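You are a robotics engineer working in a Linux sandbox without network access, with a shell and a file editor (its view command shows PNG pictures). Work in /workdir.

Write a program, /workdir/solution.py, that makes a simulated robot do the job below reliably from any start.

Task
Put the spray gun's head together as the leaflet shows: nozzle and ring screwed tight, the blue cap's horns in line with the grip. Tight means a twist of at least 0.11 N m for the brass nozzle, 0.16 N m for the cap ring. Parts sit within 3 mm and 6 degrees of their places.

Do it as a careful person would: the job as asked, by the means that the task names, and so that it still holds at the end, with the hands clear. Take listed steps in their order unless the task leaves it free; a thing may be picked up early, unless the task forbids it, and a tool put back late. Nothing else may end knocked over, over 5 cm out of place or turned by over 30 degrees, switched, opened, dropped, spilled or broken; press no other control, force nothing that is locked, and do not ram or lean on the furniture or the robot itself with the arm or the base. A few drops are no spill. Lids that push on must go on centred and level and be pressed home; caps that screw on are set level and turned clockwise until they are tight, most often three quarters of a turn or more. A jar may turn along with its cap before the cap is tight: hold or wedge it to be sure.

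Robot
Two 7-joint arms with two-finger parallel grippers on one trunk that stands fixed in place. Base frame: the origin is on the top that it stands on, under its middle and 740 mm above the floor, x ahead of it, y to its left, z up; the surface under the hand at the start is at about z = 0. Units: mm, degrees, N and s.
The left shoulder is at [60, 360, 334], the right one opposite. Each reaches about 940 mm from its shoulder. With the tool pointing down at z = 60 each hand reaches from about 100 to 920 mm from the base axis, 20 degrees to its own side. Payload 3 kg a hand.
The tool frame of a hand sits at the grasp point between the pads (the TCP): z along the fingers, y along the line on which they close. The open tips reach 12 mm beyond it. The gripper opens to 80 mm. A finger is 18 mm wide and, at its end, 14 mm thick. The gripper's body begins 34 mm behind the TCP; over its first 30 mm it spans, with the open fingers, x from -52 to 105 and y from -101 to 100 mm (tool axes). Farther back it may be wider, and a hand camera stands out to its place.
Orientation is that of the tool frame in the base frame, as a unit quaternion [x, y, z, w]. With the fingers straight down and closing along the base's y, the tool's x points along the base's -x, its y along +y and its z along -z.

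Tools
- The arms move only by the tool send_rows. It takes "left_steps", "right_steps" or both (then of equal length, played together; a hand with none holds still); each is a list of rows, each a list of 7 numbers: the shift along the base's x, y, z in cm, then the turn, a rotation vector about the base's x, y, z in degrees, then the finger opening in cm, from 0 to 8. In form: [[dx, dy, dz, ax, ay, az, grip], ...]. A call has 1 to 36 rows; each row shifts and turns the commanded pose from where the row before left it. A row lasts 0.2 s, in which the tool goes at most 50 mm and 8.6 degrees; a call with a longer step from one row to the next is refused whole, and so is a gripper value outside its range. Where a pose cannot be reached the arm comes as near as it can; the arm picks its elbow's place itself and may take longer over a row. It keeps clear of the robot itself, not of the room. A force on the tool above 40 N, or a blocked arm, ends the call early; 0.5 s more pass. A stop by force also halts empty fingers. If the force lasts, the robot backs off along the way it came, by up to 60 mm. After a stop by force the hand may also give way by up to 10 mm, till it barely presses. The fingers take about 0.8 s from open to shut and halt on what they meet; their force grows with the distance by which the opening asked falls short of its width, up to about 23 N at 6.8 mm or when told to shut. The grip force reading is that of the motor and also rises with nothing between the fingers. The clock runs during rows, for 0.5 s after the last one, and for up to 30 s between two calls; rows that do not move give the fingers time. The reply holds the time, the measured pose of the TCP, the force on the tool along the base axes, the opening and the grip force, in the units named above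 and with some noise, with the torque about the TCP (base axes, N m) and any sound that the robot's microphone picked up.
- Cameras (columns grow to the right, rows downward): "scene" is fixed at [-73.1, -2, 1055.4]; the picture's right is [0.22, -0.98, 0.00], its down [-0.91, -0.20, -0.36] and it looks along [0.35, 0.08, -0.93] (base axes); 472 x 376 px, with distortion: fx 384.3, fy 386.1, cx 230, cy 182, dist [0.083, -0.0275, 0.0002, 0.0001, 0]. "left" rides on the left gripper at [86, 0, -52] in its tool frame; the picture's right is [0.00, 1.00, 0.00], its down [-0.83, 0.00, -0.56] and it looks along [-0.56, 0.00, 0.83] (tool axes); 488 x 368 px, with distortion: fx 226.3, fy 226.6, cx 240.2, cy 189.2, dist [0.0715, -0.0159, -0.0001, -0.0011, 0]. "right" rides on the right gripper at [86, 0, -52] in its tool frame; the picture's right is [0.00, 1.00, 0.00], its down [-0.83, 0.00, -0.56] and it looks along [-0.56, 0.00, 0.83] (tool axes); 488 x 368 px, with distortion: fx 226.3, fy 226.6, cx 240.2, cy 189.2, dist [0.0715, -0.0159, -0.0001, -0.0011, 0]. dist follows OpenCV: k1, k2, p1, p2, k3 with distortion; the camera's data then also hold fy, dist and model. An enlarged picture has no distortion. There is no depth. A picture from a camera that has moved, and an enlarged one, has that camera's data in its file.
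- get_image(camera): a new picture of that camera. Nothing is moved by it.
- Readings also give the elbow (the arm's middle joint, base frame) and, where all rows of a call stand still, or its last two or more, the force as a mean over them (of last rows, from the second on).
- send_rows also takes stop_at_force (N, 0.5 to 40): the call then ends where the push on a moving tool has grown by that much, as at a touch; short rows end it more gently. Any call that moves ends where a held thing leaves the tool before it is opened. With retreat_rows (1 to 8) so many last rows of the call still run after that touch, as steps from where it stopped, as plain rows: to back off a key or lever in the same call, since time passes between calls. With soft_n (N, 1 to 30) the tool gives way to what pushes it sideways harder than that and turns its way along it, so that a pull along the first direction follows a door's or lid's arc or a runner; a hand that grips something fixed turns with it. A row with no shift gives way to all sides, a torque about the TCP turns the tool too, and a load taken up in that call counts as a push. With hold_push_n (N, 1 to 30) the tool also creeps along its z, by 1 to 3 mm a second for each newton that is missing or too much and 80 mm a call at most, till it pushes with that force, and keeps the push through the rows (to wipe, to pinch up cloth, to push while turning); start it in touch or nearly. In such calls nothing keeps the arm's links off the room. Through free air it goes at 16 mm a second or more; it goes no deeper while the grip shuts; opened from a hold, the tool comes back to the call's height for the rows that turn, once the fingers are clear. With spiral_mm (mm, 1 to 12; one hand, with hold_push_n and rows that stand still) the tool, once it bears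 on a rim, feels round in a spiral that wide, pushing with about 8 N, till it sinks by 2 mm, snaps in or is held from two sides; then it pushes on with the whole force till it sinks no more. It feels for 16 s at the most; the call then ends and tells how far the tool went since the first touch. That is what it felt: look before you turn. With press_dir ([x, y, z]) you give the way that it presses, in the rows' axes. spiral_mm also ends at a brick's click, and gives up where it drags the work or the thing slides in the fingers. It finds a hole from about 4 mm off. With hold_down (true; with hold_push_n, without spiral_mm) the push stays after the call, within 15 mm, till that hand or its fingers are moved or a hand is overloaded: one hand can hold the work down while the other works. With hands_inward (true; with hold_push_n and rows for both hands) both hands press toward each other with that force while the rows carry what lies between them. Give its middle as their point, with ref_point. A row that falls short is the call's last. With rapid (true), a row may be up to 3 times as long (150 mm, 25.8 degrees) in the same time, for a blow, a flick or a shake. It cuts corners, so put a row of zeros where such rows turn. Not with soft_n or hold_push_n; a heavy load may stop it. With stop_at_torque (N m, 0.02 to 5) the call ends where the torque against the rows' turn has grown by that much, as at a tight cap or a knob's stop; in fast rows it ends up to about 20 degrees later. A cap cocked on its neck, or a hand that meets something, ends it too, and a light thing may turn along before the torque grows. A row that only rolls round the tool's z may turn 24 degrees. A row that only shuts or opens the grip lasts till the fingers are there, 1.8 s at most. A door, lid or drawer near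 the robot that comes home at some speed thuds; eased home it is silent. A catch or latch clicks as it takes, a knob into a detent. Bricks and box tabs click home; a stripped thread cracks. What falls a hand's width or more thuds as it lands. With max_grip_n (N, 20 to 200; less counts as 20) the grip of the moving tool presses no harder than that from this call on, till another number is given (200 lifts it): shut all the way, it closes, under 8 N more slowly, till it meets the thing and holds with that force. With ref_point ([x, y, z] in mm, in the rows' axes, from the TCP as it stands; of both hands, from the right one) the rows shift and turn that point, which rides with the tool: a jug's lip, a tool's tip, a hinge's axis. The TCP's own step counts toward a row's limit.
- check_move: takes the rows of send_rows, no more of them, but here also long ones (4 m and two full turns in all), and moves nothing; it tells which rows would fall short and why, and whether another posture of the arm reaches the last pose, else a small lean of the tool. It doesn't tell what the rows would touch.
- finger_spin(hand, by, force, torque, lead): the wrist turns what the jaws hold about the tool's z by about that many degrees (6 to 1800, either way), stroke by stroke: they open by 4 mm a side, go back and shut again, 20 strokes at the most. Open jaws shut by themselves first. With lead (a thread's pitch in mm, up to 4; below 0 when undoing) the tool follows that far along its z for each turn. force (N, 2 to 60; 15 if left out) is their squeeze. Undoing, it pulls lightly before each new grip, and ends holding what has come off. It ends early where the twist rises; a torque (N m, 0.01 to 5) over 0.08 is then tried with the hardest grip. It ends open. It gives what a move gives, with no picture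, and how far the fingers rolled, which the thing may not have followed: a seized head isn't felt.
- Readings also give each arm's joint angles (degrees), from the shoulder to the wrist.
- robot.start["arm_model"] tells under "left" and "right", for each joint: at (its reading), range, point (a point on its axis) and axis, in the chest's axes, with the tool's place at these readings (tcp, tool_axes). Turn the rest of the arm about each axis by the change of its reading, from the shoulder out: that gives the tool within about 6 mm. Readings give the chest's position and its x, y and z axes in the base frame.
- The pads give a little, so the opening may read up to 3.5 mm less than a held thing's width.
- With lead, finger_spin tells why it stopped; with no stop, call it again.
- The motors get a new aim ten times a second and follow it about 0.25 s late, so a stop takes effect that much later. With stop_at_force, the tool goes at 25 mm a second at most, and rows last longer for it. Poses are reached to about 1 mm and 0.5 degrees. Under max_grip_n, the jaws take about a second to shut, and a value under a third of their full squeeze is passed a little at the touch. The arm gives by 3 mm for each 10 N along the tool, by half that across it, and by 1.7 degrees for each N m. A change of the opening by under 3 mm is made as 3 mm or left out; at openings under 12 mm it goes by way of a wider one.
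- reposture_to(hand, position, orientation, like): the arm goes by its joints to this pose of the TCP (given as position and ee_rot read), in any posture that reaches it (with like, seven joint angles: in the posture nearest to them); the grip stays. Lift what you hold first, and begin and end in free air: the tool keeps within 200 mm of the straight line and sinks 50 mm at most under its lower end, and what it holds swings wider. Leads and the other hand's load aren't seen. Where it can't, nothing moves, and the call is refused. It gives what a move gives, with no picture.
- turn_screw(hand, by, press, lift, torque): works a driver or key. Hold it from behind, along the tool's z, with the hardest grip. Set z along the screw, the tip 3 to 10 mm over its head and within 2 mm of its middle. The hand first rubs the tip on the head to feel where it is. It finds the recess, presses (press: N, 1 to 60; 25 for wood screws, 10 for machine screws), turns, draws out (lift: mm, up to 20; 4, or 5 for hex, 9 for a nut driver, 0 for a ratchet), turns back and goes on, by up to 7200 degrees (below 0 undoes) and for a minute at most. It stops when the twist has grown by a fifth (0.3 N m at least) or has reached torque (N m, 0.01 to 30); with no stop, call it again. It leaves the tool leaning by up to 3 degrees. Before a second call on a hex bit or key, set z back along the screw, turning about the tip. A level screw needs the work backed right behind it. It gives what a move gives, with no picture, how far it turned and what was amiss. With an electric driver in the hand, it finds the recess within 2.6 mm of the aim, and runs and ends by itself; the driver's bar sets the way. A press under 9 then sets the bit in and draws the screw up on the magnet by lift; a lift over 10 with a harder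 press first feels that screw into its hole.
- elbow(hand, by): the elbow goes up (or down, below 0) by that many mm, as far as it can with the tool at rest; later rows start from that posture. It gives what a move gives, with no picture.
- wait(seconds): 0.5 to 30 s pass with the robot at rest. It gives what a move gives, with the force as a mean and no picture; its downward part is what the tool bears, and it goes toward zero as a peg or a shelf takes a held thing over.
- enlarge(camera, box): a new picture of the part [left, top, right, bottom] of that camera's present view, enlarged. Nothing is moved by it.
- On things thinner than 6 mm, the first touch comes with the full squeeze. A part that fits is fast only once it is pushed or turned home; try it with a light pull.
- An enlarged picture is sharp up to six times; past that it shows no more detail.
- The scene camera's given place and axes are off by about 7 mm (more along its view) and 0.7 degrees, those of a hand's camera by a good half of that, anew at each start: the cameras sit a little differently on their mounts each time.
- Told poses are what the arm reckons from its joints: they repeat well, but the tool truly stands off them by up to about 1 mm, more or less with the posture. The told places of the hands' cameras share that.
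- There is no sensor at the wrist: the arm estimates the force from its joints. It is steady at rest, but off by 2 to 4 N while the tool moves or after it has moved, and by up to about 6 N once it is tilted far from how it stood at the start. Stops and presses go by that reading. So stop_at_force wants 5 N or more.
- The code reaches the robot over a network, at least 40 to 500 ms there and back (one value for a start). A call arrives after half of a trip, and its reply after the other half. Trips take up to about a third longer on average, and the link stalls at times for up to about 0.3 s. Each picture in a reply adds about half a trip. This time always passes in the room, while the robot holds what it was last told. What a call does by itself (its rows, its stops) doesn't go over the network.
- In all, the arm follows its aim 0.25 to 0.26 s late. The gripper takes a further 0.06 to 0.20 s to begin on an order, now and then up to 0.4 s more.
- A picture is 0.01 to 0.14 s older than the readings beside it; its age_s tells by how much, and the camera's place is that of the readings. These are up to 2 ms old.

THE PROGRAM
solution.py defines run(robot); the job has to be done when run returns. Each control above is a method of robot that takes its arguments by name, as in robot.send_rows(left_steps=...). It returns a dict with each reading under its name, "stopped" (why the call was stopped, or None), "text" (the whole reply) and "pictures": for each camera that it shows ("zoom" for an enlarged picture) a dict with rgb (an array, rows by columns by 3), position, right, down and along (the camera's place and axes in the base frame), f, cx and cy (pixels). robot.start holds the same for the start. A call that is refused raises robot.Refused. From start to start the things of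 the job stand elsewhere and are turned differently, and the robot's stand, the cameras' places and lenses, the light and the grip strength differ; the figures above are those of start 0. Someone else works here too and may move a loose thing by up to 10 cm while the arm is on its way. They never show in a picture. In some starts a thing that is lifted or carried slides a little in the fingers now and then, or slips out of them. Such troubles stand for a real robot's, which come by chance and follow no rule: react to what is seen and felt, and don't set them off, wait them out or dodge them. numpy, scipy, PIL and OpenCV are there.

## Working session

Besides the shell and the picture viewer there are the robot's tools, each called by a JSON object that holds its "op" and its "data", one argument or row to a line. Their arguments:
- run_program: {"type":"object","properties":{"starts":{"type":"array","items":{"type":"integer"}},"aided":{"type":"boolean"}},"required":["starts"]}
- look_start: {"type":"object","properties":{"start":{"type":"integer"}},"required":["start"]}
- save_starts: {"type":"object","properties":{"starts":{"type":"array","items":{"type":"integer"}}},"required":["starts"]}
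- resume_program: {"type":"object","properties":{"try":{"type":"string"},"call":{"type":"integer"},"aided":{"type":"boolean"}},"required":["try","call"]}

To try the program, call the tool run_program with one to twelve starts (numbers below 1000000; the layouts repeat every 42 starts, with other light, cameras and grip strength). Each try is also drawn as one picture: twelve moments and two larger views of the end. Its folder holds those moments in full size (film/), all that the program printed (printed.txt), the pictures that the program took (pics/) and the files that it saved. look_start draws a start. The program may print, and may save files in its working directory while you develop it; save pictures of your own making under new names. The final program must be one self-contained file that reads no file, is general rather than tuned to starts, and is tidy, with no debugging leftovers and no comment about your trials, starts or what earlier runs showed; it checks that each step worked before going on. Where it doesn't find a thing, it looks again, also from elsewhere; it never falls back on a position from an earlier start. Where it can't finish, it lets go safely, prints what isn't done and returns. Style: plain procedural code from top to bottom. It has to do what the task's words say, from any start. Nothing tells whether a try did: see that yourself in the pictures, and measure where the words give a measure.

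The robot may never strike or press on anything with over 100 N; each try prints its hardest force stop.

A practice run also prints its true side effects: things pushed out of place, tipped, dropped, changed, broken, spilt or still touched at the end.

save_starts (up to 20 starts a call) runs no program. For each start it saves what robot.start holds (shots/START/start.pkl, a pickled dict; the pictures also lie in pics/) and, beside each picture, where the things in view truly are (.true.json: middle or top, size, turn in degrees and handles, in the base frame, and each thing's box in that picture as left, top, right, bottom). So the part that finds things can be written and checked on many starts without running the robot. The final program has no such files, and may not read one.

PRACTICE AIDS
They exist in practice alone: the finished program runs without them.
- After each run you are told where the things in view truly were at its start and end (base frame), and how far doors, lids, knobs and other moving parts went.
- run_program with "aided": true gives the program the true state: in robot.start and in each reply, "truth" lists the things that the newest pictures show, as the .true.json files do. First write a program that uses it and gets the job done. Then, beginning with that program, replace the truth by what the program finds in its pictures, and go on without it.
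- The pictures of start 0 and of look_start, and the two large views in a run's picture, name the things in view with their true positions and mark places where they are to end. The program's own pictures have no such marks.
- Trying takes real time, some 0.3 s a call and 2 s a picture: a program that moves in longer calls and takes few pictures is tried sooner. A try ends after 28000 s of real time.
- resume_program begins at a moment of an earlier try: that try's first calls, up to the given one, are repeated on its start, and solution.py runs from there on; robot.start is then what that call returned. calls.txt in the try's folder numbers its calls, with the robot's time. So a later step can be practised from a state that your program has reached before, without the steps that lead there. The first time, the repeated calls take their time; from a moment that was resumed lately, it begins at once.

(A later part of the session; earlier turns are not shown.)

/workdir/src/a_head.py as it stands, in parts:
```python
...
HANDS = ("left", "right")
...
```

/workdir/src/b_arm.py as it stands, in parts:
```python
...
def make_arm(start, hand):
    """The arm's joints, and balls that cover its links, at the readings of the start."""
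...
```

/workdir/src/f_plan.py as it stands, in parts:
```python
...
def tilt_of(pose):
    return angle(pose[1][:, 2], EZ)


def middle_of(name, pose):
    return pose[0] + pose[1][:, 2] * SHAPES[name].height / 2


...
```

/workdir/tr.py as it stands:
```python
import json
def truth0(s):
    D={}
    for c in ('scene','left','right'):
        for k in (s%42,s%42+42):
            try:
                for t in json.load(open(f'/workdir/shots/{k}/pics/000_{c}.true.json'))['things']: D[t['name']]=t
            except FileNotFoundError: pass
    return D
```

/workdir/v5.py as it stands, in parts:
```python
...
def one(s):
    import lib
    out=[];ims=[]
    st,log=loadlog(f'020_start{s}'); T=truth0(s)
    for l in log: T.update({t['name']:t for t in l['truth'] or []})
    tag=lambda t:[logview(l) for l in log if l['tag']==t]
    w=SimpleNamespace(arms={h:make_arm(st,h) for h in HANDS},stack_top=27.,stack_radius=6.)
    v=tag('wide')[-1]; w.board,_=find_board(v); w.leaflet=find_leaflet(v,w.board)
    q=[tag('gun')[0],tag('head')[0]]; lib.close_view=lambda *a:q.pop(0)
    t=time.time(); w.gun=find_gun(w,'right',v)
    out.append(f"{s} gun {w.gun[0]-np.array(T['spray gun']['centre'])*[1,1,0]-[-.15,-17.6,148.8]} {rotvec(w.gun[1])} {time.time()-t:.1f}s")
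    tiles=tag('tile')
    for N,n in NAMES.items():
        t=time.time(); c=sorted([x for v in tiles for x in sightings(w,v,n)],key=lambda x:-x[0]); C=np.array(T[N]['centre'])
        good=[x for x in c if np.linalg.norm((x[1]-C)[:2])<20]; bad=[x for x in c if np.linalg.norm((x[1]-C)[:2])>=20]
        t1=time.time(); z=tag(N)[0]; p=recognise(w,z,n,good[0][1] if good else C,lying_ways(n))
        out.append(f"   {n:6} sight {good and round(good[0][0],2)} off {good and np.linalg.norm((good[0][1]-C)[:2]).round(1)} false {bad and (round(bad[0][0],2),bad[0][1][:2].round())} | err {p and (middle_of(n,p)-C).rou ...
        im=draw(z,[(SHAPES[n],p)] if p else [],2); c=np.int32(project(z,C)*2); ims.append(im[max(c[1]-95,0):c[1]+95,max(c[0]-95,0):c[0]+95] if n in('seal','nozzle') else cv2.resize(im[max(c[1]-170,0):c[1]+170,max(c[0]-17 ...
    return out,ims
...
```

```bash
cd /workdir && cat src/c_fit.py
```

```text
# ---------------------------------------------------------------- shapes and their edges in a picture

def make_shape(outline, rims, blocks=(), lines=(), round_=True):
    """A turned body with the closed outline [(radius, z), ...], plus convex blocks.

    rims are the corners of the outline that show as circles, lines further straight edges.
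    """
    outline = np.array(outline, float)
    height, radius = outline[:, 1].max(), outline[:, 0].max()
    bottom = outline[:, 1].min()
    solid = np.zeros((int((height - bottom) * 10) + 21, int(radius * 10) + 21), np.uint8)
    both = np.vstack([outline, outline[::-1] * [-1, 1]]) if outline[0, 0] == 0 else outline
    cv2.fillPoly(solid, [np.int32(np.round((both - [0, bottom]) * 10 + [0, 10]))], 1)
    lines, planes, hull = list(lines), [], []
    for corners in blocks:
        planes.append(ConvexHull(corners).equations)
        hull += list(corners)
        for k in range(4):
            lines += [(corners[k], corners[k + 4]), (corners[k + 4], corners[(k + 1) % 4 + 4])]
    around = np.radians(np.arange(0, 360, 15))
    hull = np.array(hull + [(r * np.cos(a), r * np.sin(a), z)
                            for r, z in outline[ConvexHull(np.vstack([outline, outline * [-1, 1]])).vertices % len(outline)]
                            for a in around])
    return SimpleNamespace(outline=outline, rims=outline[list(rims)], solid=cv2.erode(solid, np.ones((5, 5), np.uint8)),
                           bottom=bottom, planes=planes, lines=np.array(lines, float).reshape(-1, 2, 3),
                           hull=np.unique(hull.round(2), axis=0), radius=radius, height=hull[:, 2].max(), round=round_)


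def wire_shape(lines):
    """A shape that is only some straight edges."""
    return make_shape([(0, 0), (0.1, 0), (0, 0.1)], (), lines=lines, round_=False)


def top_rim(low, high):
    """The four upper edges of a box."""
    corners = [(x, y, high[2]) for x, y in (low[:2], (low[0], high[1]), high[:2], (high[0], low[1]))]
    return wire_shape(list(zip(corners, corners[1:] + corners[:1])))


def horn(side):
    return np.array([(x, side * y, z) for z, inner, outer in ((24.0, 6.0, 12.0), (35.8, 9.4, 11.8))
                     for x, y in ((-3.5, inner), (3.5, inner), (3.5, outer), (-3.5, outer))])


SHAPES = {
    "seal": make_shape([(6.2, 0.3), (7, 0), (8.9, 0), (9.25, 0.35), (9.25, 8.6), (8.85, 9), (6.95, 9), (6.2, 8.3)],
                       (0, 3, 4, 5, 6, 7)),
    "nozzle": make_shape([(0, 16), (6.1, 10), (6.1, 0), (9.6, 0), (9.6, 10.5), (8.9, 11), (2.1, 21.7), (1.7, 24), (0, 24)],
                         (2, 3, 4, 7)),
    "baffle": make_shape([(10.25, 0), (16.45, 0), (16.45, 8.3), (15.8, 9), (10.9, 9), (10.25, 8.1)], (0, 1, 2, 4, 5)),
    "cap": make_shape([(3.9, 22), (10.5, 19), (10.5, 0), (16.45, 0), (16.45, 3), (13.45, 3), (13.45, 22.3), (12, 24), (3.9, 24)],
                      (2, 3, 4, 5, 7, 8), (horn(1), horn(-1)), round_=False),
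    "ring": make_shape([(14, 18), (18.3, 18), (18.3, 0), (22.2, 0), (22.2, 19), (21, 21), (14.8, 21), (14, 20.2)],
                       (2, 3, 4, 5, 7)),
    "head": make_shape([(0, -40), (19, -40), (19, -15), (18, -15), (18, -1), (17, 0), (6, 0), (6, 15), (4.6, 16),
                        (1.2, 16), (1.2, 22.5), (0.5, 27), (0, 27)], (5, 8)),
    "board": top_rim(-BOARD_SIZE / 2, BOARD_SIZE / 2),
}


# Edges of an open finger's pad that the hand's own camera sees; y counts from the pad's face.
PAD_EDGES = np.array([[(8.75, 9.4, -4.1), (8.75, 9.4, 7.3)], [(-6.2, 8, -5.5), (7.2, 8, -5.5)],
                      [(-8.75, 1, -5.1), (-8.75, 7, -5.1)], [(8.25, 2, 10.4), (8.25, 7.5, 10.4)],
                      [(-8.75, 0, -4.4), (-8.75, 0, -0.1)]])
# Boxes that cover a finger: half its width, from and to which y beyond the pad's face, from and to which z.
FINGER_BOXES = ((9.5, -0.3, 15, -6.2, 11.6), (12, 7, 30, -40, -5))


def inside(shape, points):
    rows = np.clip((points[..., 2] - shape.bottom) * 10 + 10.5, 0, shape.solid.shape[0] - 1).astype(int)
    columns = np.minimum(np.hypot(points[..., 0], points[..., 1]) * 10 + 0.5, shape.solid.shape[1] - 1).astype(int)
    within = shape.solid[rows, columns] > 0
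    for planes in shape.planes:
        within |= (points @ planes[:, :3].T + planes[:, 3]).max(-1) < -0.2
    return within


def hidden(shape, points, eye):
    """Which points the shape hides from the eye; all in the shape's frame."""
    reach = np.r_[0.6:6:0.6, 6:50:1.5]
    return inside(shape, points[:, None] + unit(eye - points)[:, None] * reach[:, None]).any(1)


def shape_edges(shape, eye, spacing):
    """Points on the edges that the eye sees, with the edges' directions; in the shape's frame."""
    points, tangents, lines = [], [], list(shape.lines)
    for radius, z in shape.rims:
        a = np.linspace(0, 2 * np.pi, max(int(2 * np.pi * radius / spacing), 6), endpoint=False)
        points.append(np.c_[radius * np.cos(a), radius * np.sin(a), np.full_like(a, z)])
        tangents.append(np.c_[-np.sin(a), np.cos(a), 0 * a])
    distance, bearing = max(np.hypot(eye[0], eye[1]), 1e-6), np.arctan2(eye[1], eye[0])
    for (r0, z0), (r1, z1) in zip(shape.outline, shape.outline[1:]):
        if z1 - z0 > 1.5:
            grazing = (r0 + (r1 - r0) / (z1 - z0) * (eye[2] - z0)) / distance
            for a in bearing + np.arccos(grazing) * np.array([1, -1]) if abs(grazing) < 1 else ():
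                lines.append([(r * np.cos(a), r * np.sin(a), z) for r, z in ((r0, z0), (r1, z1))])
    for a, b in np.array(lines).reshape(-1, 2, 3):
        count = int(np.linalg.norm(b - a) / spacing) + 1
        points.append(a + np.outer((np.arange(count) + 0.5) / count, b - a))
        tangents.append(np.tile(unit(b - a), (count, 1)))
    points, tangents = np.vstack(points), np.vstack(tangents)
    seen = ~hidden(shape, points, eye)
    return points[seen], tangents[seen]


def behind_box(points, eye, low, high):
    """Which points a box hides from the eye."""
    way = eye - points
    way = np.where(np.abs(way) < 1e-6, 1e-6, way)
    a, b = (np.minimum(low, high) - points) / way, (np.maximum(low, high) - points) / way
    enter, leave = np.minimum(a, b).max(-1), np.maximum(a, b).min(-1)
    return (enter < leave) & (leave > 0) & (enter < 1)


def behind_fingers(view, points):
    if view.tool is None:
        return np.zeros(points.shape[:-1], bool)
    points, eye, half = local(points, view.tool), local(view.pose[0], view.tool), view.width / 2
    return np.any([behind_box(points, eye, (-x, side * (half + inner), near), (x, side * (half + outer), far))
                   for side in (1, -1) for x, inner, outer, near, far in FINGER_BOXES], 0)


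def make_view(picture, pose, tool=None, width=80.0):
    """A picture without distortion, taken from the given camera pose."""
    rgb, focal = np.asarray(picture["rgb"]), float(picture["f"])
    lens = np.array([[focal, 0, picture["cx"]], [0, picture.get("fy", focal), picture["cy"]], [0, 0, 1]], float)
    if "dist" in picture:
        plain = lens.copy()
        plain[1, 1] = focal
        rgb = cv2.undistort(rgb, lens, np.array(picture["dist"], float), None, plain)
    return SimpleNamespace(rgb=rgb, focal=focal, centre=lens[:2, 2], pose=pose, tool=tool, width=width, slopes=None,
                           blurred={}, size=np.array(rgb.shape[1::-1]))


def project(view, points, pose=None):
    seen = local(np.asarray(points, float), pose or view.pose)
    return view.centre + view.focal * seen[..., :2] / np.maximum(seen[..., 2:], 1.0)


def rays(view, pixels):
    flat = (np.asarray(pixels, float) - view.centre) / view.focal
    return np.concatenate([flat, np.ones(flat.shape[:-1] + (1,))], -1) @ view.pose[1].T


def on_level(view, pixels, height):
    way = rays(view, pixels)
    return view.pose[0] + way * (height - view.pose[0][2]) / np.minimum(way[..., 2:], -1e-3)


def in_picture(view, pixels, border=3):
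    return np.all((pixels >= border) & (pixels < view.size - border), -1)


def sample(image, pixels):
    count = pixels[..., 0].size
    flat = np.resize(pixels.astype(np.float32), (count // 1024 + 1, 1024, 2))
    values = cv2.remap(image, flat, None, cv2.INTER_LINEAR, borderMode=cv2.BORDER_REPLICATE)
    return values.reshape((-1,) + image.shape[2:])[:count].reshape(pixels.shape[:-1] + image.shape[2:])


def slopes(view):
    """Per pixel: the colour gradient's products xx, xy and yy, in units of a faint edge."""
    if view.slopes is None:
        smooth = cv2.GaussianBlur(np.sqrt(view.rgb.astype(np.float32) + 4), (0, 0), 1.1)
        dx, dy = cv2.Sobel(smooth, -1, 1, 0) / 8, cv2.Sobel(smooth, -1, 0, 1) / 8
        products = np.dstack([(dx * dx).sum(2), (dx * dy).sum(2), (dy * dy).sum(2)])
        view.slopes = products / max(12 * np.median(products[..., 0] + products[..., 2]), 0.005)
    return view.slopes


def across(products, normals):
    """Edge strength across the normals less that along them, and the whole strength."""
    xx, xy, yy = np.moveaxis(products, -1, 0)
    nx, ny = np.moveaxis(normals, -1, 0)
    return (xx - yy) * (nx * nx - ny * ny) + 4 * xy * nx * ny, xx + yy


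def visible_edges(view, shape, pose, spacing, covers=()):
    """Edge points (in the shape's frame) that show in the view, their pixels and normals there."""
    points, tangents = shape_edges(shape, local(view.pose[0], pose), spacing)
    world = pose[0] + points @ pose[1].T
    pixels = project(view, world)
    along = unit(project(view, world + 0.05 * tangents @ pose[1].T) - pixels)
    keep = in_picture(view, pixels) & ~behind_fingers(view, world)
    for cover, cover_pose in covers:
        keep &= ~hidden(cover, local(world, cover_pose), local(view.pose[0], cover_pose))
    return points[keep], pixels[keep], along[keep, ::-1] * [1, -1]


def edge_scores(view, pixels, normals, blur):
    """How well each stack of pixels lies on edges across the normals, give or take blur pixels."""
    blur = max(round(blur), 1)
    if blur not in view.blurred:
        products = slopes(view)
        strength = products[..., :1] + products[..., 2:]
        view.blurred[blur] = cv2.GaussianBlur(products / (strength + 3), (0, 0), blur) * (1 + blur / 2)
    strength = across(sample(view.blurred[blur], pixels), normals)[0]
    return (np.clip(strength, -0.2, 1) * in_picture(view, pixels)).mean(-1)


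def grid(*axes):
    return np.stack(np.meshgrid(*axes, indexing="ij"), -1).reshape(-1, len(axes))


def span(reach, step):
    return np.linspace(-reach, reach, 2 * int(np.ceil(reach / step)) + 1)


def shift_scores(view, shape, pose, shifts, blur, count=90, covers=()):
    """How well the shape's edges show under each shift of the pose, give or take blur mm."""
    points, _, normals = visible_edges(view, shape, pose, blur, covers)
    if len(points) < 10:
        return np.zeros(len(shifts))
    some = np.linspace(0, len(points) - 1, min(count, len(points))).astype(int)
    pixels = project(view, pose[0] + points[some] @ pose[1].T + shifts[:, None])
    return edge_scores(view, pixels, normals[some], blur * view.focal / np.linalg.norm(pose[0] - view.pose[0]))


def best_shift(view, shape, pose, shifts, blur, count=90, covers=()):
    """The pose under that shift with which the shape's edges show best, and its score."""
    scores = shift_scores(view, shape, pose, shifts, blur, count, covers)
    return shifted(pose, shifts[scores.argmax()]), scores.max()


def match_edges(view, pixels, normals, reach):
    """For each model pixel, how far along its normal the best edge lies, and how good that is."""
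    steps = np.arange(-np.ceil(reach) - 1, np.ceil(reach) + 1.1, 0.5)
    strength, whole = across(sample(slopes(view), pixels[:, None] + normals[:, None] * steps[:, None]), normals[:, None])
    quality = np.maximum(strength, 0) ** 2 / (whole + 1e-6) / (whole + 1)
    peak = np.zeros_like(quality, bool)
    peak[:, 1:-1] = (strength[:, 1:-1] >= strength[:, :-2]) & (strength[:, 1:-1] > strength[:, 2:])
    merit = peak * quality * np.maximum(strength, 0) ** 0.15 * np.exp(-0.5 * (steps / (0.7 * reach)) ** 2)
    rows, best = np.arange(len(pixels)), np.clip(merit.argmax(1), 1, len(steps) - 2)
    before, at, after = (strength[rows, best + k] for k in (-1, 0, 1))
    offset = steps[best] + 0.25 * np.clip((after - before) / np.maximum(2 * at - before - after, 1e-6), -1, 1)
    return offset, quality[rows, best] * peak[rows, best]


def fit_edges(staging, spread, reaches=(3.0, 2.0, 1.2, 0.8, 0.5, 0.4), covers=(), spacing=0.8):
    """Adjust some numbers till the shapes' edges lie on those of the pictures.

    staging(numbers) lists (view, camera pose, shape, pose); the numbers start at zero and are
    trusted to about spread. Returns them and, per entry, the share of edges that was found.
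    """
    spread = np.asarray(spread, float)
    numbers = np.zeros(len(spread))
    for reach in reaches:
        matches, shares = [], []
        for view, camera, shape, pose in staging(numbers):
            slopes(view)
            view = SimpleNamespace(**{**vars(view), "pose": camera})
            points, pixels, normals = visible_edges(view, shape, pose, spacing, covers)
            if len(points) < 10:
                return numbers, np.zeros(1)
            scale = view.focal / np.linalg.norm(pose[0] - camera[0])
            offset, quality = match_edges(view, pixels, normals, max(reach * scale, 2.0))
            matches.append((points, pixels + normals * offset[:, None], normals, quality, max(0.4 * reach * scale, 0.7)))
            shares.append(np.mean(quality * (np.abs(offset) < max(0.4 * scale, 1.3))))

        def misses(values):
            return np.concatenate([np.sum((project(view, pose[0] + m[0] @ pose[1].T, camera) - m[1]) * m[2], 1) / m[4]
                                   for (view, camera, _, pose), m in zip(staging(values), matches)])

        miss = misses(numbers)
        jacobian = np.stack([(misses(numbers + 0.01 * e) - miss) / 0.01 for e in np.eye(len(numbers))], 1)
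        quality, step = np.concatenate([m[3] for m in matches]), np.zeros(len(numbers))
        for _ in range(6):
            weighted = jacobian.T * quality / (1 + (miss + jacobian @ step) ** 2) / 4
            step = -np.linalg.solve(weighted @ jacobian + np.diag(spread ** -2), weighted @ miss + numbers / spread ** 2)
        numbers = numbers + step
    return numbers, np.array(shares)


def nudged(pose, numbers, pivot=0.0):
    """The pose shifted by numbers[:3] and turned by numbers[3:] about its own axes, at a height on its z."""
    rotation = pose[1] @ turn(numbers[3:6])
    return pose[0] + numbers[:3] + pivot * (pose[1][:, 2] - rotation[:, 2]), rotation


def fit_pose(views, shape, pose, shift=(10, 10, 10), tilt=15.0, covers=(), **options):
    """Refine a pose from the edges in the views; returns it and the share of edges found."""
    def staging(numbers):
        return [(view, view.pose, shape, nudged(pose, numbers, shape.height / 2)) for view in views]

    numbers, shares = fit_edges(staging, [*shift, tilt, tilt, 0.01 if shape.round else 20], covers=covers, **options)
    return nudged(pose, numbers, shape.height / 2), shares.mean()
```

```bash
cd /workdir && cat src/b_arm.py
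```

```text
# ---------------------------------------------------------------- arm and room model

def box_balls(low, high, radius):
    """Balls (x, y, z, radius) that line the inside of a box."""
    low, high = np.minimum(low, high) + radius, np.maximum(low, high) - radius
    counts = np.ceil((high - low) / (1.8 * radius)).astype(int) + 1
    return np.array([[*(low + (high - low) * np.array(i) / np.maximum(counts - 1, 1)), radius]
                     for i in itertools.product(*map(range, counts))
                     if any(k in (0, n - 1) for k, n in zip(i, counts))])


def line_balls(a, b, radius):
    count = int(np.linalg.norm(np.subtract(b, a)) / radius) + 2
    return np.c_[np.linspace(a, b, count), np.full(count, radius)]


HAND_BALLS = np.vstack([
    box_balls((-32, -102, -100), (32, 102, -35), 13), box_balls((-53, -17, -85), (-30, 17, -41), 9),
    [[94, 0, -64, 23], [0, 75, -125, 32], [0, -75, -125, 32]], line_balls((35, 0, -95), (80, 0, -72), 12),
    line_balls((0, 0, -130), (0, 0, -170), 47)])
PAD_BALLS = box_balls((-9, 0, -5), (9, 14, 12), 3.5)
SHANK_BALLS = np.vstack([box_balls((-10.5, 12, -37), (10.5, 28, -18), 7), box_balls((-9.5, 8, -20), (9.5, 21, -4), 6)])


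def finger_balls(width):
    one = np.vstack([PAD_BALLS, SHANK_BALLS]) + [0, width / 2, 0, 0]
    return np.vstack([one, one * [1, -1, 1, 1]])


def place_balls(balls, position, rotation):
    """Balls carried by one pose or by a stack of poses."""
    centres = balls[:, :3] @ np.swapaxes(rotation, -1, -2) + np.asarray(position)[..., None, :]
    return np.concatenate([centres, np.broadcast_to(balls[:, 3:], centres.shape[:-1] + (1,))], -1)


def make_arm(start, hand):
    """The arm's joints, and balls that cover its links, at the readings of the start."""
    told = start["arm_model"][hand]
    chest, axes = np.array(start["chest position"]), np.array(start["chest axes"]).T
    point = np.array(told["point"]) @ axes.T + chest
    axis = unit(np.array(told["axis"]) @ axes.T)
    tool = np.array(told["tcp"]) @ axes.T + chest, Rotation.from_matrix(axes @ np.array(told["tool_axes"]).T).as_matrix()
    shoulder, elbow, wrist = point[1], point[3], point[4]
    along = axis[4] * np.sign(axis[4] @ (wrist - elbow))
    aside = axis[5]
    links = {
        1: np.vstack([line_balls(shoulder - 65 * axis[1], shoulder + 65 * axis[1], 62),
                      line_balls(shoulder, point[2] - 60 * unit(point[2] - shoulder), 62)]),
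        2: line_balls(elbow - 55 * axis[3], elbow + 55 * axis[3], 58),
        4: np.vstack([line_balls(wrist - 350 * along, wrist - 210 * along, 58),
                      line_balls(wrist - 190 * along + 65 * aside, wrist + 85 * aside, 42),
                      line_balls(wrist, wrist + 45 * aside, 55)]),
        5: line_balls(tool[0] - 190 * tool[1][:, 2], tool[0] - 245 * tool[1][:, 2], 48)}
    return SimpleNamespace(at=np.array(told["at"]), range=np.array(told["range"]), point=point, axis=axis,
                           tool=tool, links=links, foot=shoulder * [1, 1, 0])


def joint_motions(arm, joints):
    """How each link is displaced at these joint angles (a stack of them)."""
    position, rotation = np.zeros((len(joints), 3)), np.tile(np.eye(3), (len(joints), 1, 1))
    motions = []
    for j in range(7):
        step = turn((joints[:, j, None] - arm.at[j]) * arm.axis[j])
        position = position + np.einsum("nij,nj->ni", rotation, arm.point[j] - step @ arm.point[j])
        rotation = rotation @ step
        motions.append((position, rotation))
    return motions


def tool_poses(arm, motions):
    position, rotation = motions[6]
    return position + rotation @ arm.tool[0], rotation @ arm.tool[1]


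def solve_joints(arm, positions, rotations, joints, rounds=40, centring=0.25):
    """Damped least squares from the given joints; also tells which poses were reached."""
    joints = np.array(joints, float)
    low, high = arm.range.T + [[3], [-3]]
    for k in range(rounds + 1):
        motions = joint_motions(arm, joints)
        position, rotation = tool_poses(arm, motions)
        error = np.c_[(positions - position) / 300, np.radians(rotvec(rotations @ rotation.transpose(0, 2, 1)))]
        if k == rounds:
            return joints, np.linalg.norm(error, axis=1) < 0.005
        axes = np.stack([m[1] @ a for m, a in zip(motions, arm.axis)], 1)
        points = np.stack([m[0] + m[1] @ p for m, p in zip(motions, arm.point)], 1)
        jacobian_t = np.concatenate([np.cross(axes, position[:, None] - points) / 300, axes], 2)
        jacobian = jacobian_t.transpose(0, 2, 1)
        away = np.clip(1 - (joints - low) / 35, 0, 1) ** 2 - np.clip(1 - (high - joints) / 35, 0, 1) ** 2
        bias = away * (centring if k < rounds - 6 else 0.0)
        wanted = error - np.einsum("nij,nj->ni", jacobian, bias)
        step = bias + (jacobian_t @ np.linalg.solve(jacobian @ jacobian_t + 0.002 * np.eye(6), wanted[..., None]))[..., 0]
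        step *= np.minimum(1, 0.5 / np.maximum(np.abs(step).max(1, keepdims=True), 1e-9))
        joints = np.clip(joints + np.degrees(step), low, high)


def link_balls(arm, motions):
    return np.concatenate([place_balls(balls, *motions[j]) for j, balls in arm.links.items()], 1)


def box_distance(points, low, high):
    over = np.maximum(np.subtract(low, points), points - high)
    return np.linalg.norm(np.maximum(over, 0), axis=-1) + np.minimum(over.max(-1), 0)


def rod_distance(points, a, b, radius):
    """Distance to a flat-ended cylinder from a to b."""
    length = np.linalg.norm(np.subtract(b, a))
    axis = np.subtract(b, a) / length
    offset = points - a
    along = offset @ axis
    radial = np.sqrt(np.maximum(np.sum(offset ** 2, -1) - along ** 2, 0)) - radius
    axial = np.abs(along - length / 2) - length / 2
    return np.hypot(np.maximum(radial, 0), np.maximum(axial, 0)) + np.minimum(np.maximum(radial, axial), 0)


def solids_distance(points, solids):
    """Distance to the nearest of some boxes (low, high) and cylinders (a, b, radius)."""
    return np.min([(box_distance if len(s) == 2 else rod_distance)(points, *s) for s in solids], 0)


def local(points, pose):
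    return (points - pose[0]) @ pose[1]


# The gun's frame: origin in the middle of the head's face, y toward the grip.
HEAD_HEIGHT = 149.0
GUN_SOLIDS = [((0, 0, -130), (0, 0, 0), 19), ((0, 0, -70), (0, 0, -48), 27), ((-9, 15, -62), (9, 107, -26)),
              ((0, 0, -82), (0, 162, -118), 19), ((0, -15, -28), (0, -46, -38), 9), ((0, -44, -37), (0, -62, -42), 22),
              ((0, -60, -41), (0, -114, -58), 30), ((15, -14, -130), (58, 14, -44))]
PLATE = (-50, -60, -HEAD_HEIGHT), (50, 140, -130)
MAST_SOLIDS = [((0, 0, 0), (0, 0, 50), 51), ((-75, -28, 45), (68, 28, 100)), ((-12, 0, 60), (-95, 0, 1000), 20)]
BOARD_SIZE = np.array([230.0, 560.0, 9.0])
# The leaflet's frame: origin in the middle of its lower edge, z up its face, x into it.
LEAFLET_SIZE = np.array([420.0, 297.0])
LEAFLET_LEAN = 27.0


def foot_solids(arm):
    return [(arm.foot, arm.foot + 300 * EZ, 60), (arm.foot, arm.foot + 40 * EZ, 70),
            (arm.foot + [-155, -98, 0], arm.foot + [30, 98, 18]), (arm.foot + [-155, -70, 0], arm.foot + [10, 70, 95])]


def beside_board(w, points):
    """How far the points lie outside the board's outline; below zero within it."""
    return (np.abs(local(points, w.board)[..., :2]) - BOARD_SIZE[:2] / 2).max(-1)


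def ground_level(w, points, margin):
    """The height of the table, the board or the stand's plate under the points, each taken wider by the margin."""
    on_plate = box_distance(local(points, w.gun)[..., :2], PLATE[0][:2], PLATE[1][:2]) < margin
    return np.where(on_plate, HEAD_HEIGHT + PLATE[1][2], np.where(beside_board(w, points) < margin, BOARD_SIZE[2], 0))


def ground_gap(w, balls):
    """Least distance of the balls from the table, the work board and the stand's plate."""
    points = balls[..., :3]
    gap = points[..., 2]
    if w.gun is not None:
        gap = np.min([gap, box_distance(local(points, w.board), -BOARD_SIZE / 2, BOARD_SIZE / 2),
                      box_distance(local(points, w.gun), *PLATE)], 0)
    return (gap - balls[..., 3]).min(-1)


def gun_gap(w, balls):
    if w.gun is None:
        return (balls[..., 2] - balls[..., 3]).min(-1) - 200
    stack = ((0, 0, 0), (0, 0, w.stack_top), w.stack_radius)
    return (solids_distance(local(balls[..., :3], w.gun), GUN_SOLIDS + [stack]) - balls[..., 3]).min(-1)


def room_gap(w, balls):
    """Least distance of the balls from the mast, the leaflet and the wall behind it."""
    points = balls[..., :3]
    gap = np.minimum(solids_distance(points, MAST_SOLIDS), points[..., 0] + 330)
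    if w.leaflet is None:
        gap = np.minimum(gap, box_distance(points, (380, -900, 0), (900, 900, 275)))
    else:
        half, height = LEAFLET_SIZE[0] / 2 + 10, LEAFLET_SIZE[1] + 8
        gap = np.minimum(gap, box_distance(local(points, w.leaflet), (-3, -half, -150), (200, half, height)))
        gap = np.minimum(gap, w.leaflet[0][0] + 270 - points[..., 0])
    return (gap - balls[..., 3]).min(-1)


def balls_gap(a, b):
    apart = np.sum(a[..., :3] ** 2, -1)[..., None] + np.sum(b[..., :3] ** 2, -1)[..., None, :] \
        - 2 * a[..., :3] @ np.swapaxes(b[..., :3], -1, -2)
    return (np.sqrt(np.maximum(apart, 0)) - a[..., 3:] - b[..., None, :, 3]).min((-1, -2))


def joints_of(w, hand):
    return np.array(w.reading[hand + "_joint angles"])


def other(hand):
    return HANDS[1 - HANDS.index(hand)]


def own_slack(w, hand, joints, extra=None):
    """By how much postures clear the room, and by how much the robot's feet and shoulder, beyond the margins kept.

    The balls in extra (fingers, a held part) ride on the tool and are to travel freely.
    """
    arm = w.arms[hand]
    motions = joint_motions(arm, joints)
    tool = tool_poses(arm, motions)
    links, body = link_balls(arm, motions), place_balls(HAND_BALLS, *tool)
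    room = [ground_gap(w, links) - 20, gun_gap(w, links) - 15, room_gap(w, links) - 12, room_gap(w, body) - 6]
    if extra is not None:
        body = np.concatenate([body, place_balls(extra, *tool)], 1)
        room += [ground_gap(w, body) - 45, gun_gap(w, body) - 14, room_gap(w, body) - 14]
    front = np.concatenate([links[:, -len(arm.links[5]) - 3:], body], 1)
    feet = foot_solids(arm) + foot_solids(w.arms[other(hand)])
    return np.min(room, 0), np.minimum((solids_distance(front[..., :3], feet) - front[..., 3]).min(-1) - 35,
                                       balls_gap(front, links[:, :len(arm.links[1])]) - 25)


def partner_slack(w, hand, joints, partner_joints):
    balls = [np.concatenate([link_balls(arm, motions), place_balls(HAND_BALLS[::3], *tool_poses(arm, motions))], 1)
             for arm, stack in ((w.arms[hand], joints), (w.arms[other(hand)], partner_joints[None]))
             for motions in [joint_motions(arm, stack)]]
    return balls_gap(balls[0], balls[1][0]) - 45


def posture_slack(w, hand, joints, extra, ease):
    """The least slack of each posture; the margins toward the robot itself are eased by this much."""
    room, own = own_slack(w, hand, joints, extra)
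    return np.minimum(room, np.minimum(own, partner_slack(w, hand, joints, joints_of(w, other(hand)))) + ease)


def limit_margin(arm, joints):
    return np.minimum(joints - arm.range[:, 0], arm.range[:, 1] - joints)


REST_POSTURES = np.array([[-40.0, -30, 0, 125, 0, 85, -40], [-100, -20, 0, 135, 0, 65, -40], [-5, -40, 0, 125, 0, 95, -40]])


def postures(w, hand, poses):
    """Several tries at joint angles for each pose: joints, the pose's index, a cost."""
    arm = w.arms[hand]
    inward = -np.sign(arm.foot[1])
    seeds, owners = [], []
    for index, (position, rotation) in enumerate(poses):
        wrist = position - 207 * rotation[:, 2] - arm.foot
        heading = inward * np.degrees(np.arctan2(wrist[1], wrist[0]))
        for swivel, roll in itertools.product((-55, 0, 55), (-130, 30)):
            seeds.append([heading - swivel, 10 if np.hypot(*wrist[:2]) > 450 else -20, swivel, 125, 0, 60, roll])
            owners.append(index)
    owners = np.array(owners)
    positions, rotations = np.array([p[0] for p in poses]), np.array([p[1] for p in poses])
    joints, reached = solve_joints(arm, positions[owners], rotations[owners], seeds)
    joints, owners = joints[reached], owners[reached]
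    tight = np.clip(1 - limit_margin(arm, joints) / 30, 0, 1) ** 2
    return joints, owners, 10 * tight.sum(1) + np.abs(joints[:, [2, 4]]).sum(1) / 60


def way_is_free(w, hand, a, b, extra, ease):
    count = int(np.abs(b - a).max() / 2.5) + 2
    slack = posture_slack(w, hand, np.linspace(a, b, count), extra, ease)
    # An end that lies inside the margins may be left, as long as the way only gets freer from there.
    way = np.abs(b - a).max() * np.linspace(0, 1, count)
    needed = np.minimum(0, np.minimum(slack[0] - 2 + 0.3 * way, slack[-1] - 2 + 0.3 * way[::-1]))
    return bool(np.all(slack >= needed))


def joint_route(w, hand, goal, extra, ease):
    """Postures that lead from the present one to the goal, straight between them; None if there are none."""
    arm, start = w.arms[hand], joints_of(w, hand)
    if way_is_free(w, hand, start, goal, extra, ease):
        return [goal]
    nodes, line = [start, goal], np.linspace(start, goal, 5)
    position, rotation = tool_poses(arm, joint_motions(arm, line))
    for height in (0.0, 180.0, 260.0, 340.0, 420.0):
        raised = np.c_[position[:, :2], np.maximum(position[:, 2] + 50, height)]
        joints, reached = solve_joints(arm, raised, rotation, line, 15)
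        nodes += list(joints[reached])
    for end in (start, goal):
        nodes += [np.r_[end[0] + 0.7 * end[2], -20, 0, 115, 0, 85, end[6]]]
    spread = np.random.default_rng(0).normal(size=(80, 7)) * [25, 15, 20, 15, 20, 20, 20]
    scattered = np.vstack([np.linspace(nodes[-2], nodes[-1], 40), np.linspace(start, goal, 40)]) + spread
    nodes = np.vstack([nodes, np.clip(scattered, *(arm.range.T + [[8], [-8]]))])
    nodes = nodes[np.r_[True, True, posture_slack(w, hand, nodes[2:], extra, ease) > 0]]
    high = np.maximum(tool_poses(arm, joint_motions(arm, nodes))[0][:, 2] - 250, 0) * (0.15 if hand in w.held else 0)
    length = np.linalg.norm((nodes[:, None] - nodes) * [1, 1, 1, 1, 0.5, 0.5, 0.2], axis=2) + 15 + high + high[:, None]
    checked = set()
    for _ in range(200):
        total, before = dijkstra(np.where(np.isfinite(length), length, 0), indices=1, return_predecessors=True)
        if not np.isfinite(total[0]):
            break
        route = [0]
        while route[-1] != 1:
            route.append(before[route[-1]])
        for leg in zip(route, route[1:]):
            if leg not in checked and not way_is_free(w, hand, nodes[leg[0]], nodes[leg[1]], extra, ease):
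                length[leg] = length[leg[::-1]] = np.inf
                break
            checked.add(leg)
        else:
            return list(nodes[route[1:]])
    return None
```

```bash
cd /workdir && python3 - <<'E'
s=open('v5.py').read()
s=s.replace(" {np.round(w.last[1:],2)}","").replace("w=SimpleNamespace(arms={h:make_arm(st,h) for h in HANDS},stack_top=27.,stack_radius=6.)","w=SimpleNamespace(arms={h:make_arm(st,h) for h in HANDS},stack_top=27.,stack_radius=6.); RR=[]; lib.print=lambda *a:RR.append(a[-1])")
s=s.replace('''out.append(f"   {n:6} sight {good and round(good[0][0],2)} off {good and np.linalg.norm((good[0][1]-C)[:2]).round(1)} false {bad and (round(bad[0][0],2),bad[0][1][:2].round())} | err {p and (middle_of(n,p)-C).round(1)} tilt {p and tilt_of(p).round()}/{T[N]['tilt']} {t1-t:.1f} {time.time()-t1:.1f}s")''',
'''out.append(f"   {n:6} s{good and round(good[0][0],2)} f{bad and round(bad[0][0],2)} e{p and (middle_of(n,p)-C).round(1)} t{p and tilt_of(p).round()}/{T[N]['tilt']} {RR[-1]} {time.time()-t1:.0f}s")''')
open('v5.py','w').write(s)
E
nproc; time python3 v5.py 2>&1 | tail -80
```

```text
2
1 gun [-0.95 -0.29  0.03] [-0.   -0.    0.05] 0.6s
   seal   s0.29 f[] e[-1.5  0.3  2. ] t22.0/0 [74. 52. 98.] 0s
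   nozzle s0.64 f[] e[-1.4 -0.1 -0.2] t86.0/85 [68. 86. 99.] 1s
   baffle s0.44 f[] e[-1.2 -0.1 -1.4] t0.0/0 [ 80.  73. 100.] 0s
   cap    s0.62 f0.13 e[-1.5  0.7 -0. ] t0.0/0 [ 78.  85. 100.] 3s
   ring   s0.7 f0.28 e[-1.3  0.4 -1.3] t16.0/17 [83. 99. 94.] 1s
2 gun [-0.54 -0.23  0.08] [ 0.    0.   -0.03] 0.6s
   seal   s0.31 f[] e[ 0.2 -0.1  0.7] t0.0/0 [60. 46. 96.] 1s
   nozzle s0.6 f[] e[-1.   0.5  0.2] t90.0/90 [ 60.  88. 100.] 1s
   baffle s0.54 f[] eNone tNone/32 [38. 85. 99.] 0s
   cap    s0.65 f0.11 e[-0.8  1.  -0.1] t0.0/0 [ 70.  92. 100.] 4s
   ring   s0.75 f0.21 e[-0.9  1.  -0.1] t0.0/0 [ 76. 100.  78.] 1s
4 gun [-2.07  0.42 -0.08] [0.   0.   0.14] 0.7s
   seal   s0.26 f[] e[-2.7  0.3  0.9] t0.0/0 [64. 47. 99.] 0s
   nozzle s0.69 f0.12 e[-2.   1.4  0.4] t91.0/90 [62. 92. 99.] 1s
   baffle s0.46 f[] e[-2.4  0.4 -1. ] t35.0/35 [ 84.  82. 100.] 0s
   cap    s0.63 f[] e[-2.2  1.8 -0.3] t0.0/0 [ 78.  88. 100.] 3s
   ring   s0.62 f0.31 e[-2.9  1.6 -0.2] t0.0/0 [67. 95. 87.] 1s
7 gun [-0.69 -0.25 -0.  ] [-0.   -0.    0.19] 0.6s
   seal   s0.37 f0.25 e[-1.  -1.3  0.9] t0.0/0 [67. 62. 99.] 0s
   nozzle s0.58 f[] e[-0.3 -0.3  0.1] t90.0/90 [ 62.  81. 100.] 1s
   baffle s0.43 f[] e[-0.9 -0.1 -1.2] t0.0/0 [ 78.  69. 100.] 0s
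   cap    s0.59 f0.16 e[-0.9  0.9 -0.5] t96.0/96 [ 67.  81. 100.] 3s
   ring   s0.63 f0.46 e[-1.3  0.1 -1.4] t15.0/17 [84. 98. 96.] 1s
18 gun [ 0.31 -1.3   0.04] [-0.   -0.   -0.03] 0.6s
   seal   s0.35 f0.8 e[ 1.4 -3.4  4.4] t38.0/0 [62. 58. 98.] 0s
   nozzle s0.63 f[] e[-0.4 -1.6  0.3] t89.0/90 [ 66.  89. 100.] 1s
   baffle s0.45 f[] e[ 0.8 -1.5 -2.2] t0.0/0 [ 84.  74. 100.] 0s
   cap    s0.6 f[] e[ 0.5 -2.6 -0.4] t96.0/96 [ 68.  85. 100.] 4s
   ring   s0.67 f0.8 e[-0.1 -0.6 -0.2] t0.0/0 [80. 92. 94.] 1s
19 gun [ 0.6  -0.49 -0.2 ] [-0.   -0.   -0.01] 0.8s
   seal   s0.24 f0.67 e[ 0.9 -0.4  2. ] t16.0/0 [80. 50. 99.] 0s
   nozzle s0.66 f0.11 e[ 1.2 -0.1  0.4] t90.0/90 [62. 92. 99.] 1s
   baffle s0.4 f[] e[ 0.7 -0.4 -0.9] t0.0/0 [76. 68. 98.] 0s
   cap    s0.57 f[] e[ 0.4 -0.6 -0.1] t0.0/0 [ 78.  87. 100.] 4s
   ring   s0.67 f0.47 e[ 0.8  0.3 -0.8] t12.0/13 [86. 99. 91.] 1s
21 gun [ 0.36 -0.93 -0.01] [-0.    0.    0.01] 0.6s
   seal   s0.48 f[] e[ 1.8 -0.9 -0.2] t44.0/45 [ 74.  77. 100.] 0s
   nozzle s0.69 f0.14 e[ 0.5 -0.2  0. ] t91.0/90 [68. 90. 99.] 0s
   baffle s0.44 f[] e[ 1.2 -1.7 -0.3] t0.0/0 [81. 73. 99.] 0s
   cap    s0.66 f0.13 e[0.2 0.3 0.5] t0.0/0 [ 80.  93. 100.] 4s
   ring   s0.65 f0.13 e[-0.3 -0.4  0.8] t0.0/0 [76. 90. 99.] 1s
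24 gun [-0.98 -0.28  0.12] [-0.    0.    0.05] 0.7s
   seal   s0.45 f0.15 e[-1.3 -0.1  0.1] t33.0/35 [65. 69. 96.] 0s
   nozzle s0.72 f0.11 e[-1.3 -0.1  0.2] t90.0/90 [ 58.  89. 100.] 0s
   baffle s0.49 f0.1 e[-1.9  0.1 -1.3] t26.0/26 [ 83.  85. 100.] 0s
   cap    s0.62 f[] e[-1.6  0.9 -0. ] t0.0/0 [ 74.  87. 100.] 3s
   ring   s0.72 f0.21 e[-1.3 -0.4 -1.8] t15.0/16 [ 82. 100.  90.] 1s
30 gun [ 1.1  -0.69 -0.03] [-0.   -0.   -0.08] 0.5s
   seal   s0.31 f0.3 e[ 1.8 -1.7  1.1] t0.0/180 [64. 48. 99.] 0s
   nozzle s0.61 f0.11 e[ 0.9 -0.6  0.2] t90.0/90 [78. 84. 98.] 1s
   baffle s0.47 f[] e[ 1.4 -0.5 -1.3] t0.0/0 [84. 75. 99.] 0s
   cap    s0.61 f0.12 e[1.4 0.3 0.5] t0.0/0 [ 75.  83. 100.] 3s
   ring   s0.69 f0.34 e[ 1.6 -1.2 -0.9] t21.0/22 [83. 99. 95.] 1s
33 gun [-0.18 -0.29 -0.15] [0.   0.   0.16] 0.6s
   seal   s0.41 f0.2 e[-0.5  0.2  0.6] t88.0/90 [ 59.  69. 100.] 0s
   nozzle s0.62 f0.13 e[0.1 0.4 0.3] t90.0/90 [ 60.  87. 100.] 1s
   baffle s0.44 f[] e[-1.2  0.6 -1.3] t0.0/0 [ 83.  73. 100.] 0s
   cap    s0.63 f0.11 e[ 0.   0.9 -0. ] t0.0/0 [ 81.  83. 100.] 3s
   ring   s0.64 f0.21 e[ 0.5  1.1 -0.3] t0.0/0 [85. 95. 90.] 0s
35 gun [-0.16  0.53 -0.  ] [ 0.   -0.    0.08] 0.5s
   seal   s0.28 f[] e[-0.3  0.2  0.9] t0.0/0 [64. 46. 98.] 0s
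   nozzle s0.69 f0.11 e[-0.3  2.6  0.2] t90.0/90 [ 78.  91. 100.] 1s
   baffle s0.47 f[] e[-0.7  1.  -1.4] t23.0/23 [ 85.  81. 100.] 0s
   cap    s0.65 f0.15 e[ 0.8  1.5 -2. ] t24.0/24 [ 73.  88. 100.] 4s
   ring   s0.7 f0.44 e[ 0.3  2.  -0.9] t0.0/0 [85. 98. 91.] 1s
41 gun [-0.08 -0.49 -0.06] [-0.   0.   0.4] 0.7s
   seal   s0.28 f0.2 e[ 0.9 -1.   0.4] t0.0/0 [64. 42. 98.] 0s
   nozzle s0.64 f0.26 e[-0.1  0.3 -0.2] t91.0/90 [ 60.  89. 100.] 0s
   baffle s0.35 f[] e[-0.7 -0.  -1.1] t0.0/0 [ 62.  65. 100.] 0s
   cap    s0.62 f[] e[-0.3  1.2  0. ] t0.0/0 [ 74.  86. 100.] 3s
   ring   s0.65 f0.39 e[-0.5  0.1 -1.6] t20.0/21 [79. 85. 99.] 1s
real	0m49.486s
user	1m23.331s
sys	0m4.736s
```

{"op": "run_program", "data": {
  "starts": [0,1,3,7],
  "aided": true
}}

```text
start 0: the program ran to its end; ended at 488 s after 199 calls; force stops 0; side effects: none; picture: runs/026_start0/film.png
truly, at the start (base frame, mm): nozzle seal middle [126.0, 202.0, 5.0], turned 111.0 degrees; air baffle middle [347.0, 354.0, 14.0], turned -132.0 degrees; air cap middle [349.0, -98.0, 27.0], turned -94.0 degrees; brass nozzle middle [257.0, -148.0, 18.0], turned -125.0 degrees; cap ring middle [121.0, -20.0, 11.0], turned 41.0 degrees; spray gun leaflet middle [537.0, 7.0, 133.0], turned -94.0 degrees
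truly, at the end (base frame, mm): nozzle seal middle [260.0, 95.0, 153.0], turned 76.0 degrees; air baffle middle [261.0, 95.0, 154.0], turned 144.0 degrees; air cap middle [261.0, 95.0, 176.0], turned -88.0 degrees; brass nozzle middle [260.0, 95.0, 170.0], turned -3.0 degrees; cap ring middle [260.0, 95.0, 154.0], turned -36.0 degrees; spray gun middle [260.0, 114.0, 93.0], turned -90.0 degrees; spray gun work board middle [280.0, 100.0, 5.0], turned -90.0 degrees; spray gun leaflet middle [537.0, 7.0, 133.0], turned -94.0 degrees

start 1: the program ran to its end; ended at 537 s after 201 calls; force stops 0; side effects: none; picture: runs/026_start1/film.png
truly, at the start (base frame, mm): nozzle seal middle [162.0, 167.0, 5.0], turned -140.0 degrees; air baffle middle [227.0, 272.0, 14.0], turned -13.0 degrees; air cap middle [360.0, -210.0, 27.0], turned 84.0 degrees; brass nozzle middle [204.0, -85.0, 10.0], turned 95.0 degrees; cap ring middle [394.0, -293.0, 16.0], turned -145.0 degrees; spray gun leaflet middle [588.0, -115.0, 133.0], turned -91.0 degrees; spray gun middle [310.0, 13.0, 93.0], turned -90.0 degrees
truly, at the end (base frame, mm): nozzle seal middle [310.0, -6.0, 153.0], turned 164.0 degrees; air baffle middle [310.0, -5.0, 154.0], turned -120.0 degrees; air cap middle [310.0, -6.0, 176.0], turned 83.0 degrees; brass nozzle middle [310.0, -5.0, 170.0], turned -146.0 degrees; cap ring middle [310.0, -5.0, 154.0], turned -140.0 degrees; spray gun middle [310.0, 13.0, 93.0], turned -90.0 degrees; spray gun work board middle [330.0, 0.0, 5.0], turned -90.0 degrees; spray gun leaflet middle [588.0, -115.0, 133.0], turned -91.0 degrees

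start 3: the program ran to its end; ended at 645 s after 281 calls; force stops 0; side effects: none; picture: runs/026_start3/film.png
truly, at the start (base frame, mm): air baffle middle [340.0, 246.0, 14.0], turned -116.0 degrees; air cap middle [152.0, -29.0, 23.0], turned 26.0 degrees; brass nozzle middle [240.0, -252.0, 9.0], turned 55.0 degrees; cap ring middle [292.0, -244.0, 16.0], turned 93.0 degrees; spray gun leaflet middle [529.0, 87.0, 133.0], turned -87.0 degrees; spray gun middle [260.0, 63.0, 93.0], turned -90.0 degrees; spray gun work board middle [280.0, 50.0, 5.0], turned -90.0 degrees
truly, at the end (base frame, mm): air baffle middle [260.0, 45.0, 154.0], turned -96.0 degrees; air cap middle [260.0, 45.0, 176.0], turned 91.0 degrees; brass nozzle middle [260.0, 45.0, 170.0], turned -118.0 degrees; cap ring middle [260.0, 45.0, 154.0], turned 23.0 degrees; spray gun middle [260.0, 63.0, 93.0], turned -90.0 degrees; spray gun work board middle [280.0, 50.0, 5.0], turned -90.0 degrees; spray gun leaflet middle [529.0, 87.0, 133.0], turned -87.0 degrees

start 7: the program ran to its end; ended at 597 s after 262 calls; force stops 1, the hardest at 40 N; side effects: none; picture: runs/026_start7/film.png
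truly, at the start (base frame, mm): nozzle seal middle [252.0, 217.0, 14.0], turned -79.0 degrees; air baffle middle [289.0, 297.0, 5.0], turned -144.0 degrees; air cap middle [303.0, -318.0, 14.0], turned 170.0 degrees; brass nozzle middle [231.0, -99.0, 18.0], turned 4.0 degrees; cap ring middle [456.0, 76.0, 17.0], turned 37.0 degrees; spray gun leaflet middle [613.0, -56.0, 133.0], turned -93.0 degrees; spray gun middle [310.0, 13.0, 93.0], turned -90.0 degrees; spray gun work board middle [330.0, 0.0, 5.0], turned -90.0 degrees
truly, at the end (base frame, mm): nozzle seal middle [310.0, -5.0, 153.0], turned -133.0 degrees; air baffle middle [309.0, -5.0, 154.0], turned -143.0 degrees; air cap middle [310.0, -6.0, 176.0], turned 88.0 degrees; brass nozzle middle [310.0, -5.0, 170.0], turned -56.0 degrees; cap ring middle [310.0, -5.0, 154.0], turned 59.0 degrees; spray gun middle [310.0, 13.0, 93.0], turned -90.0 degrees; spray gun work board middle [330.0, 0.0, 5.0], turned -90.0 degrees; spray gun leaflet middle [613.0, -56.0, 133.0], turned -93.0 degrees
```

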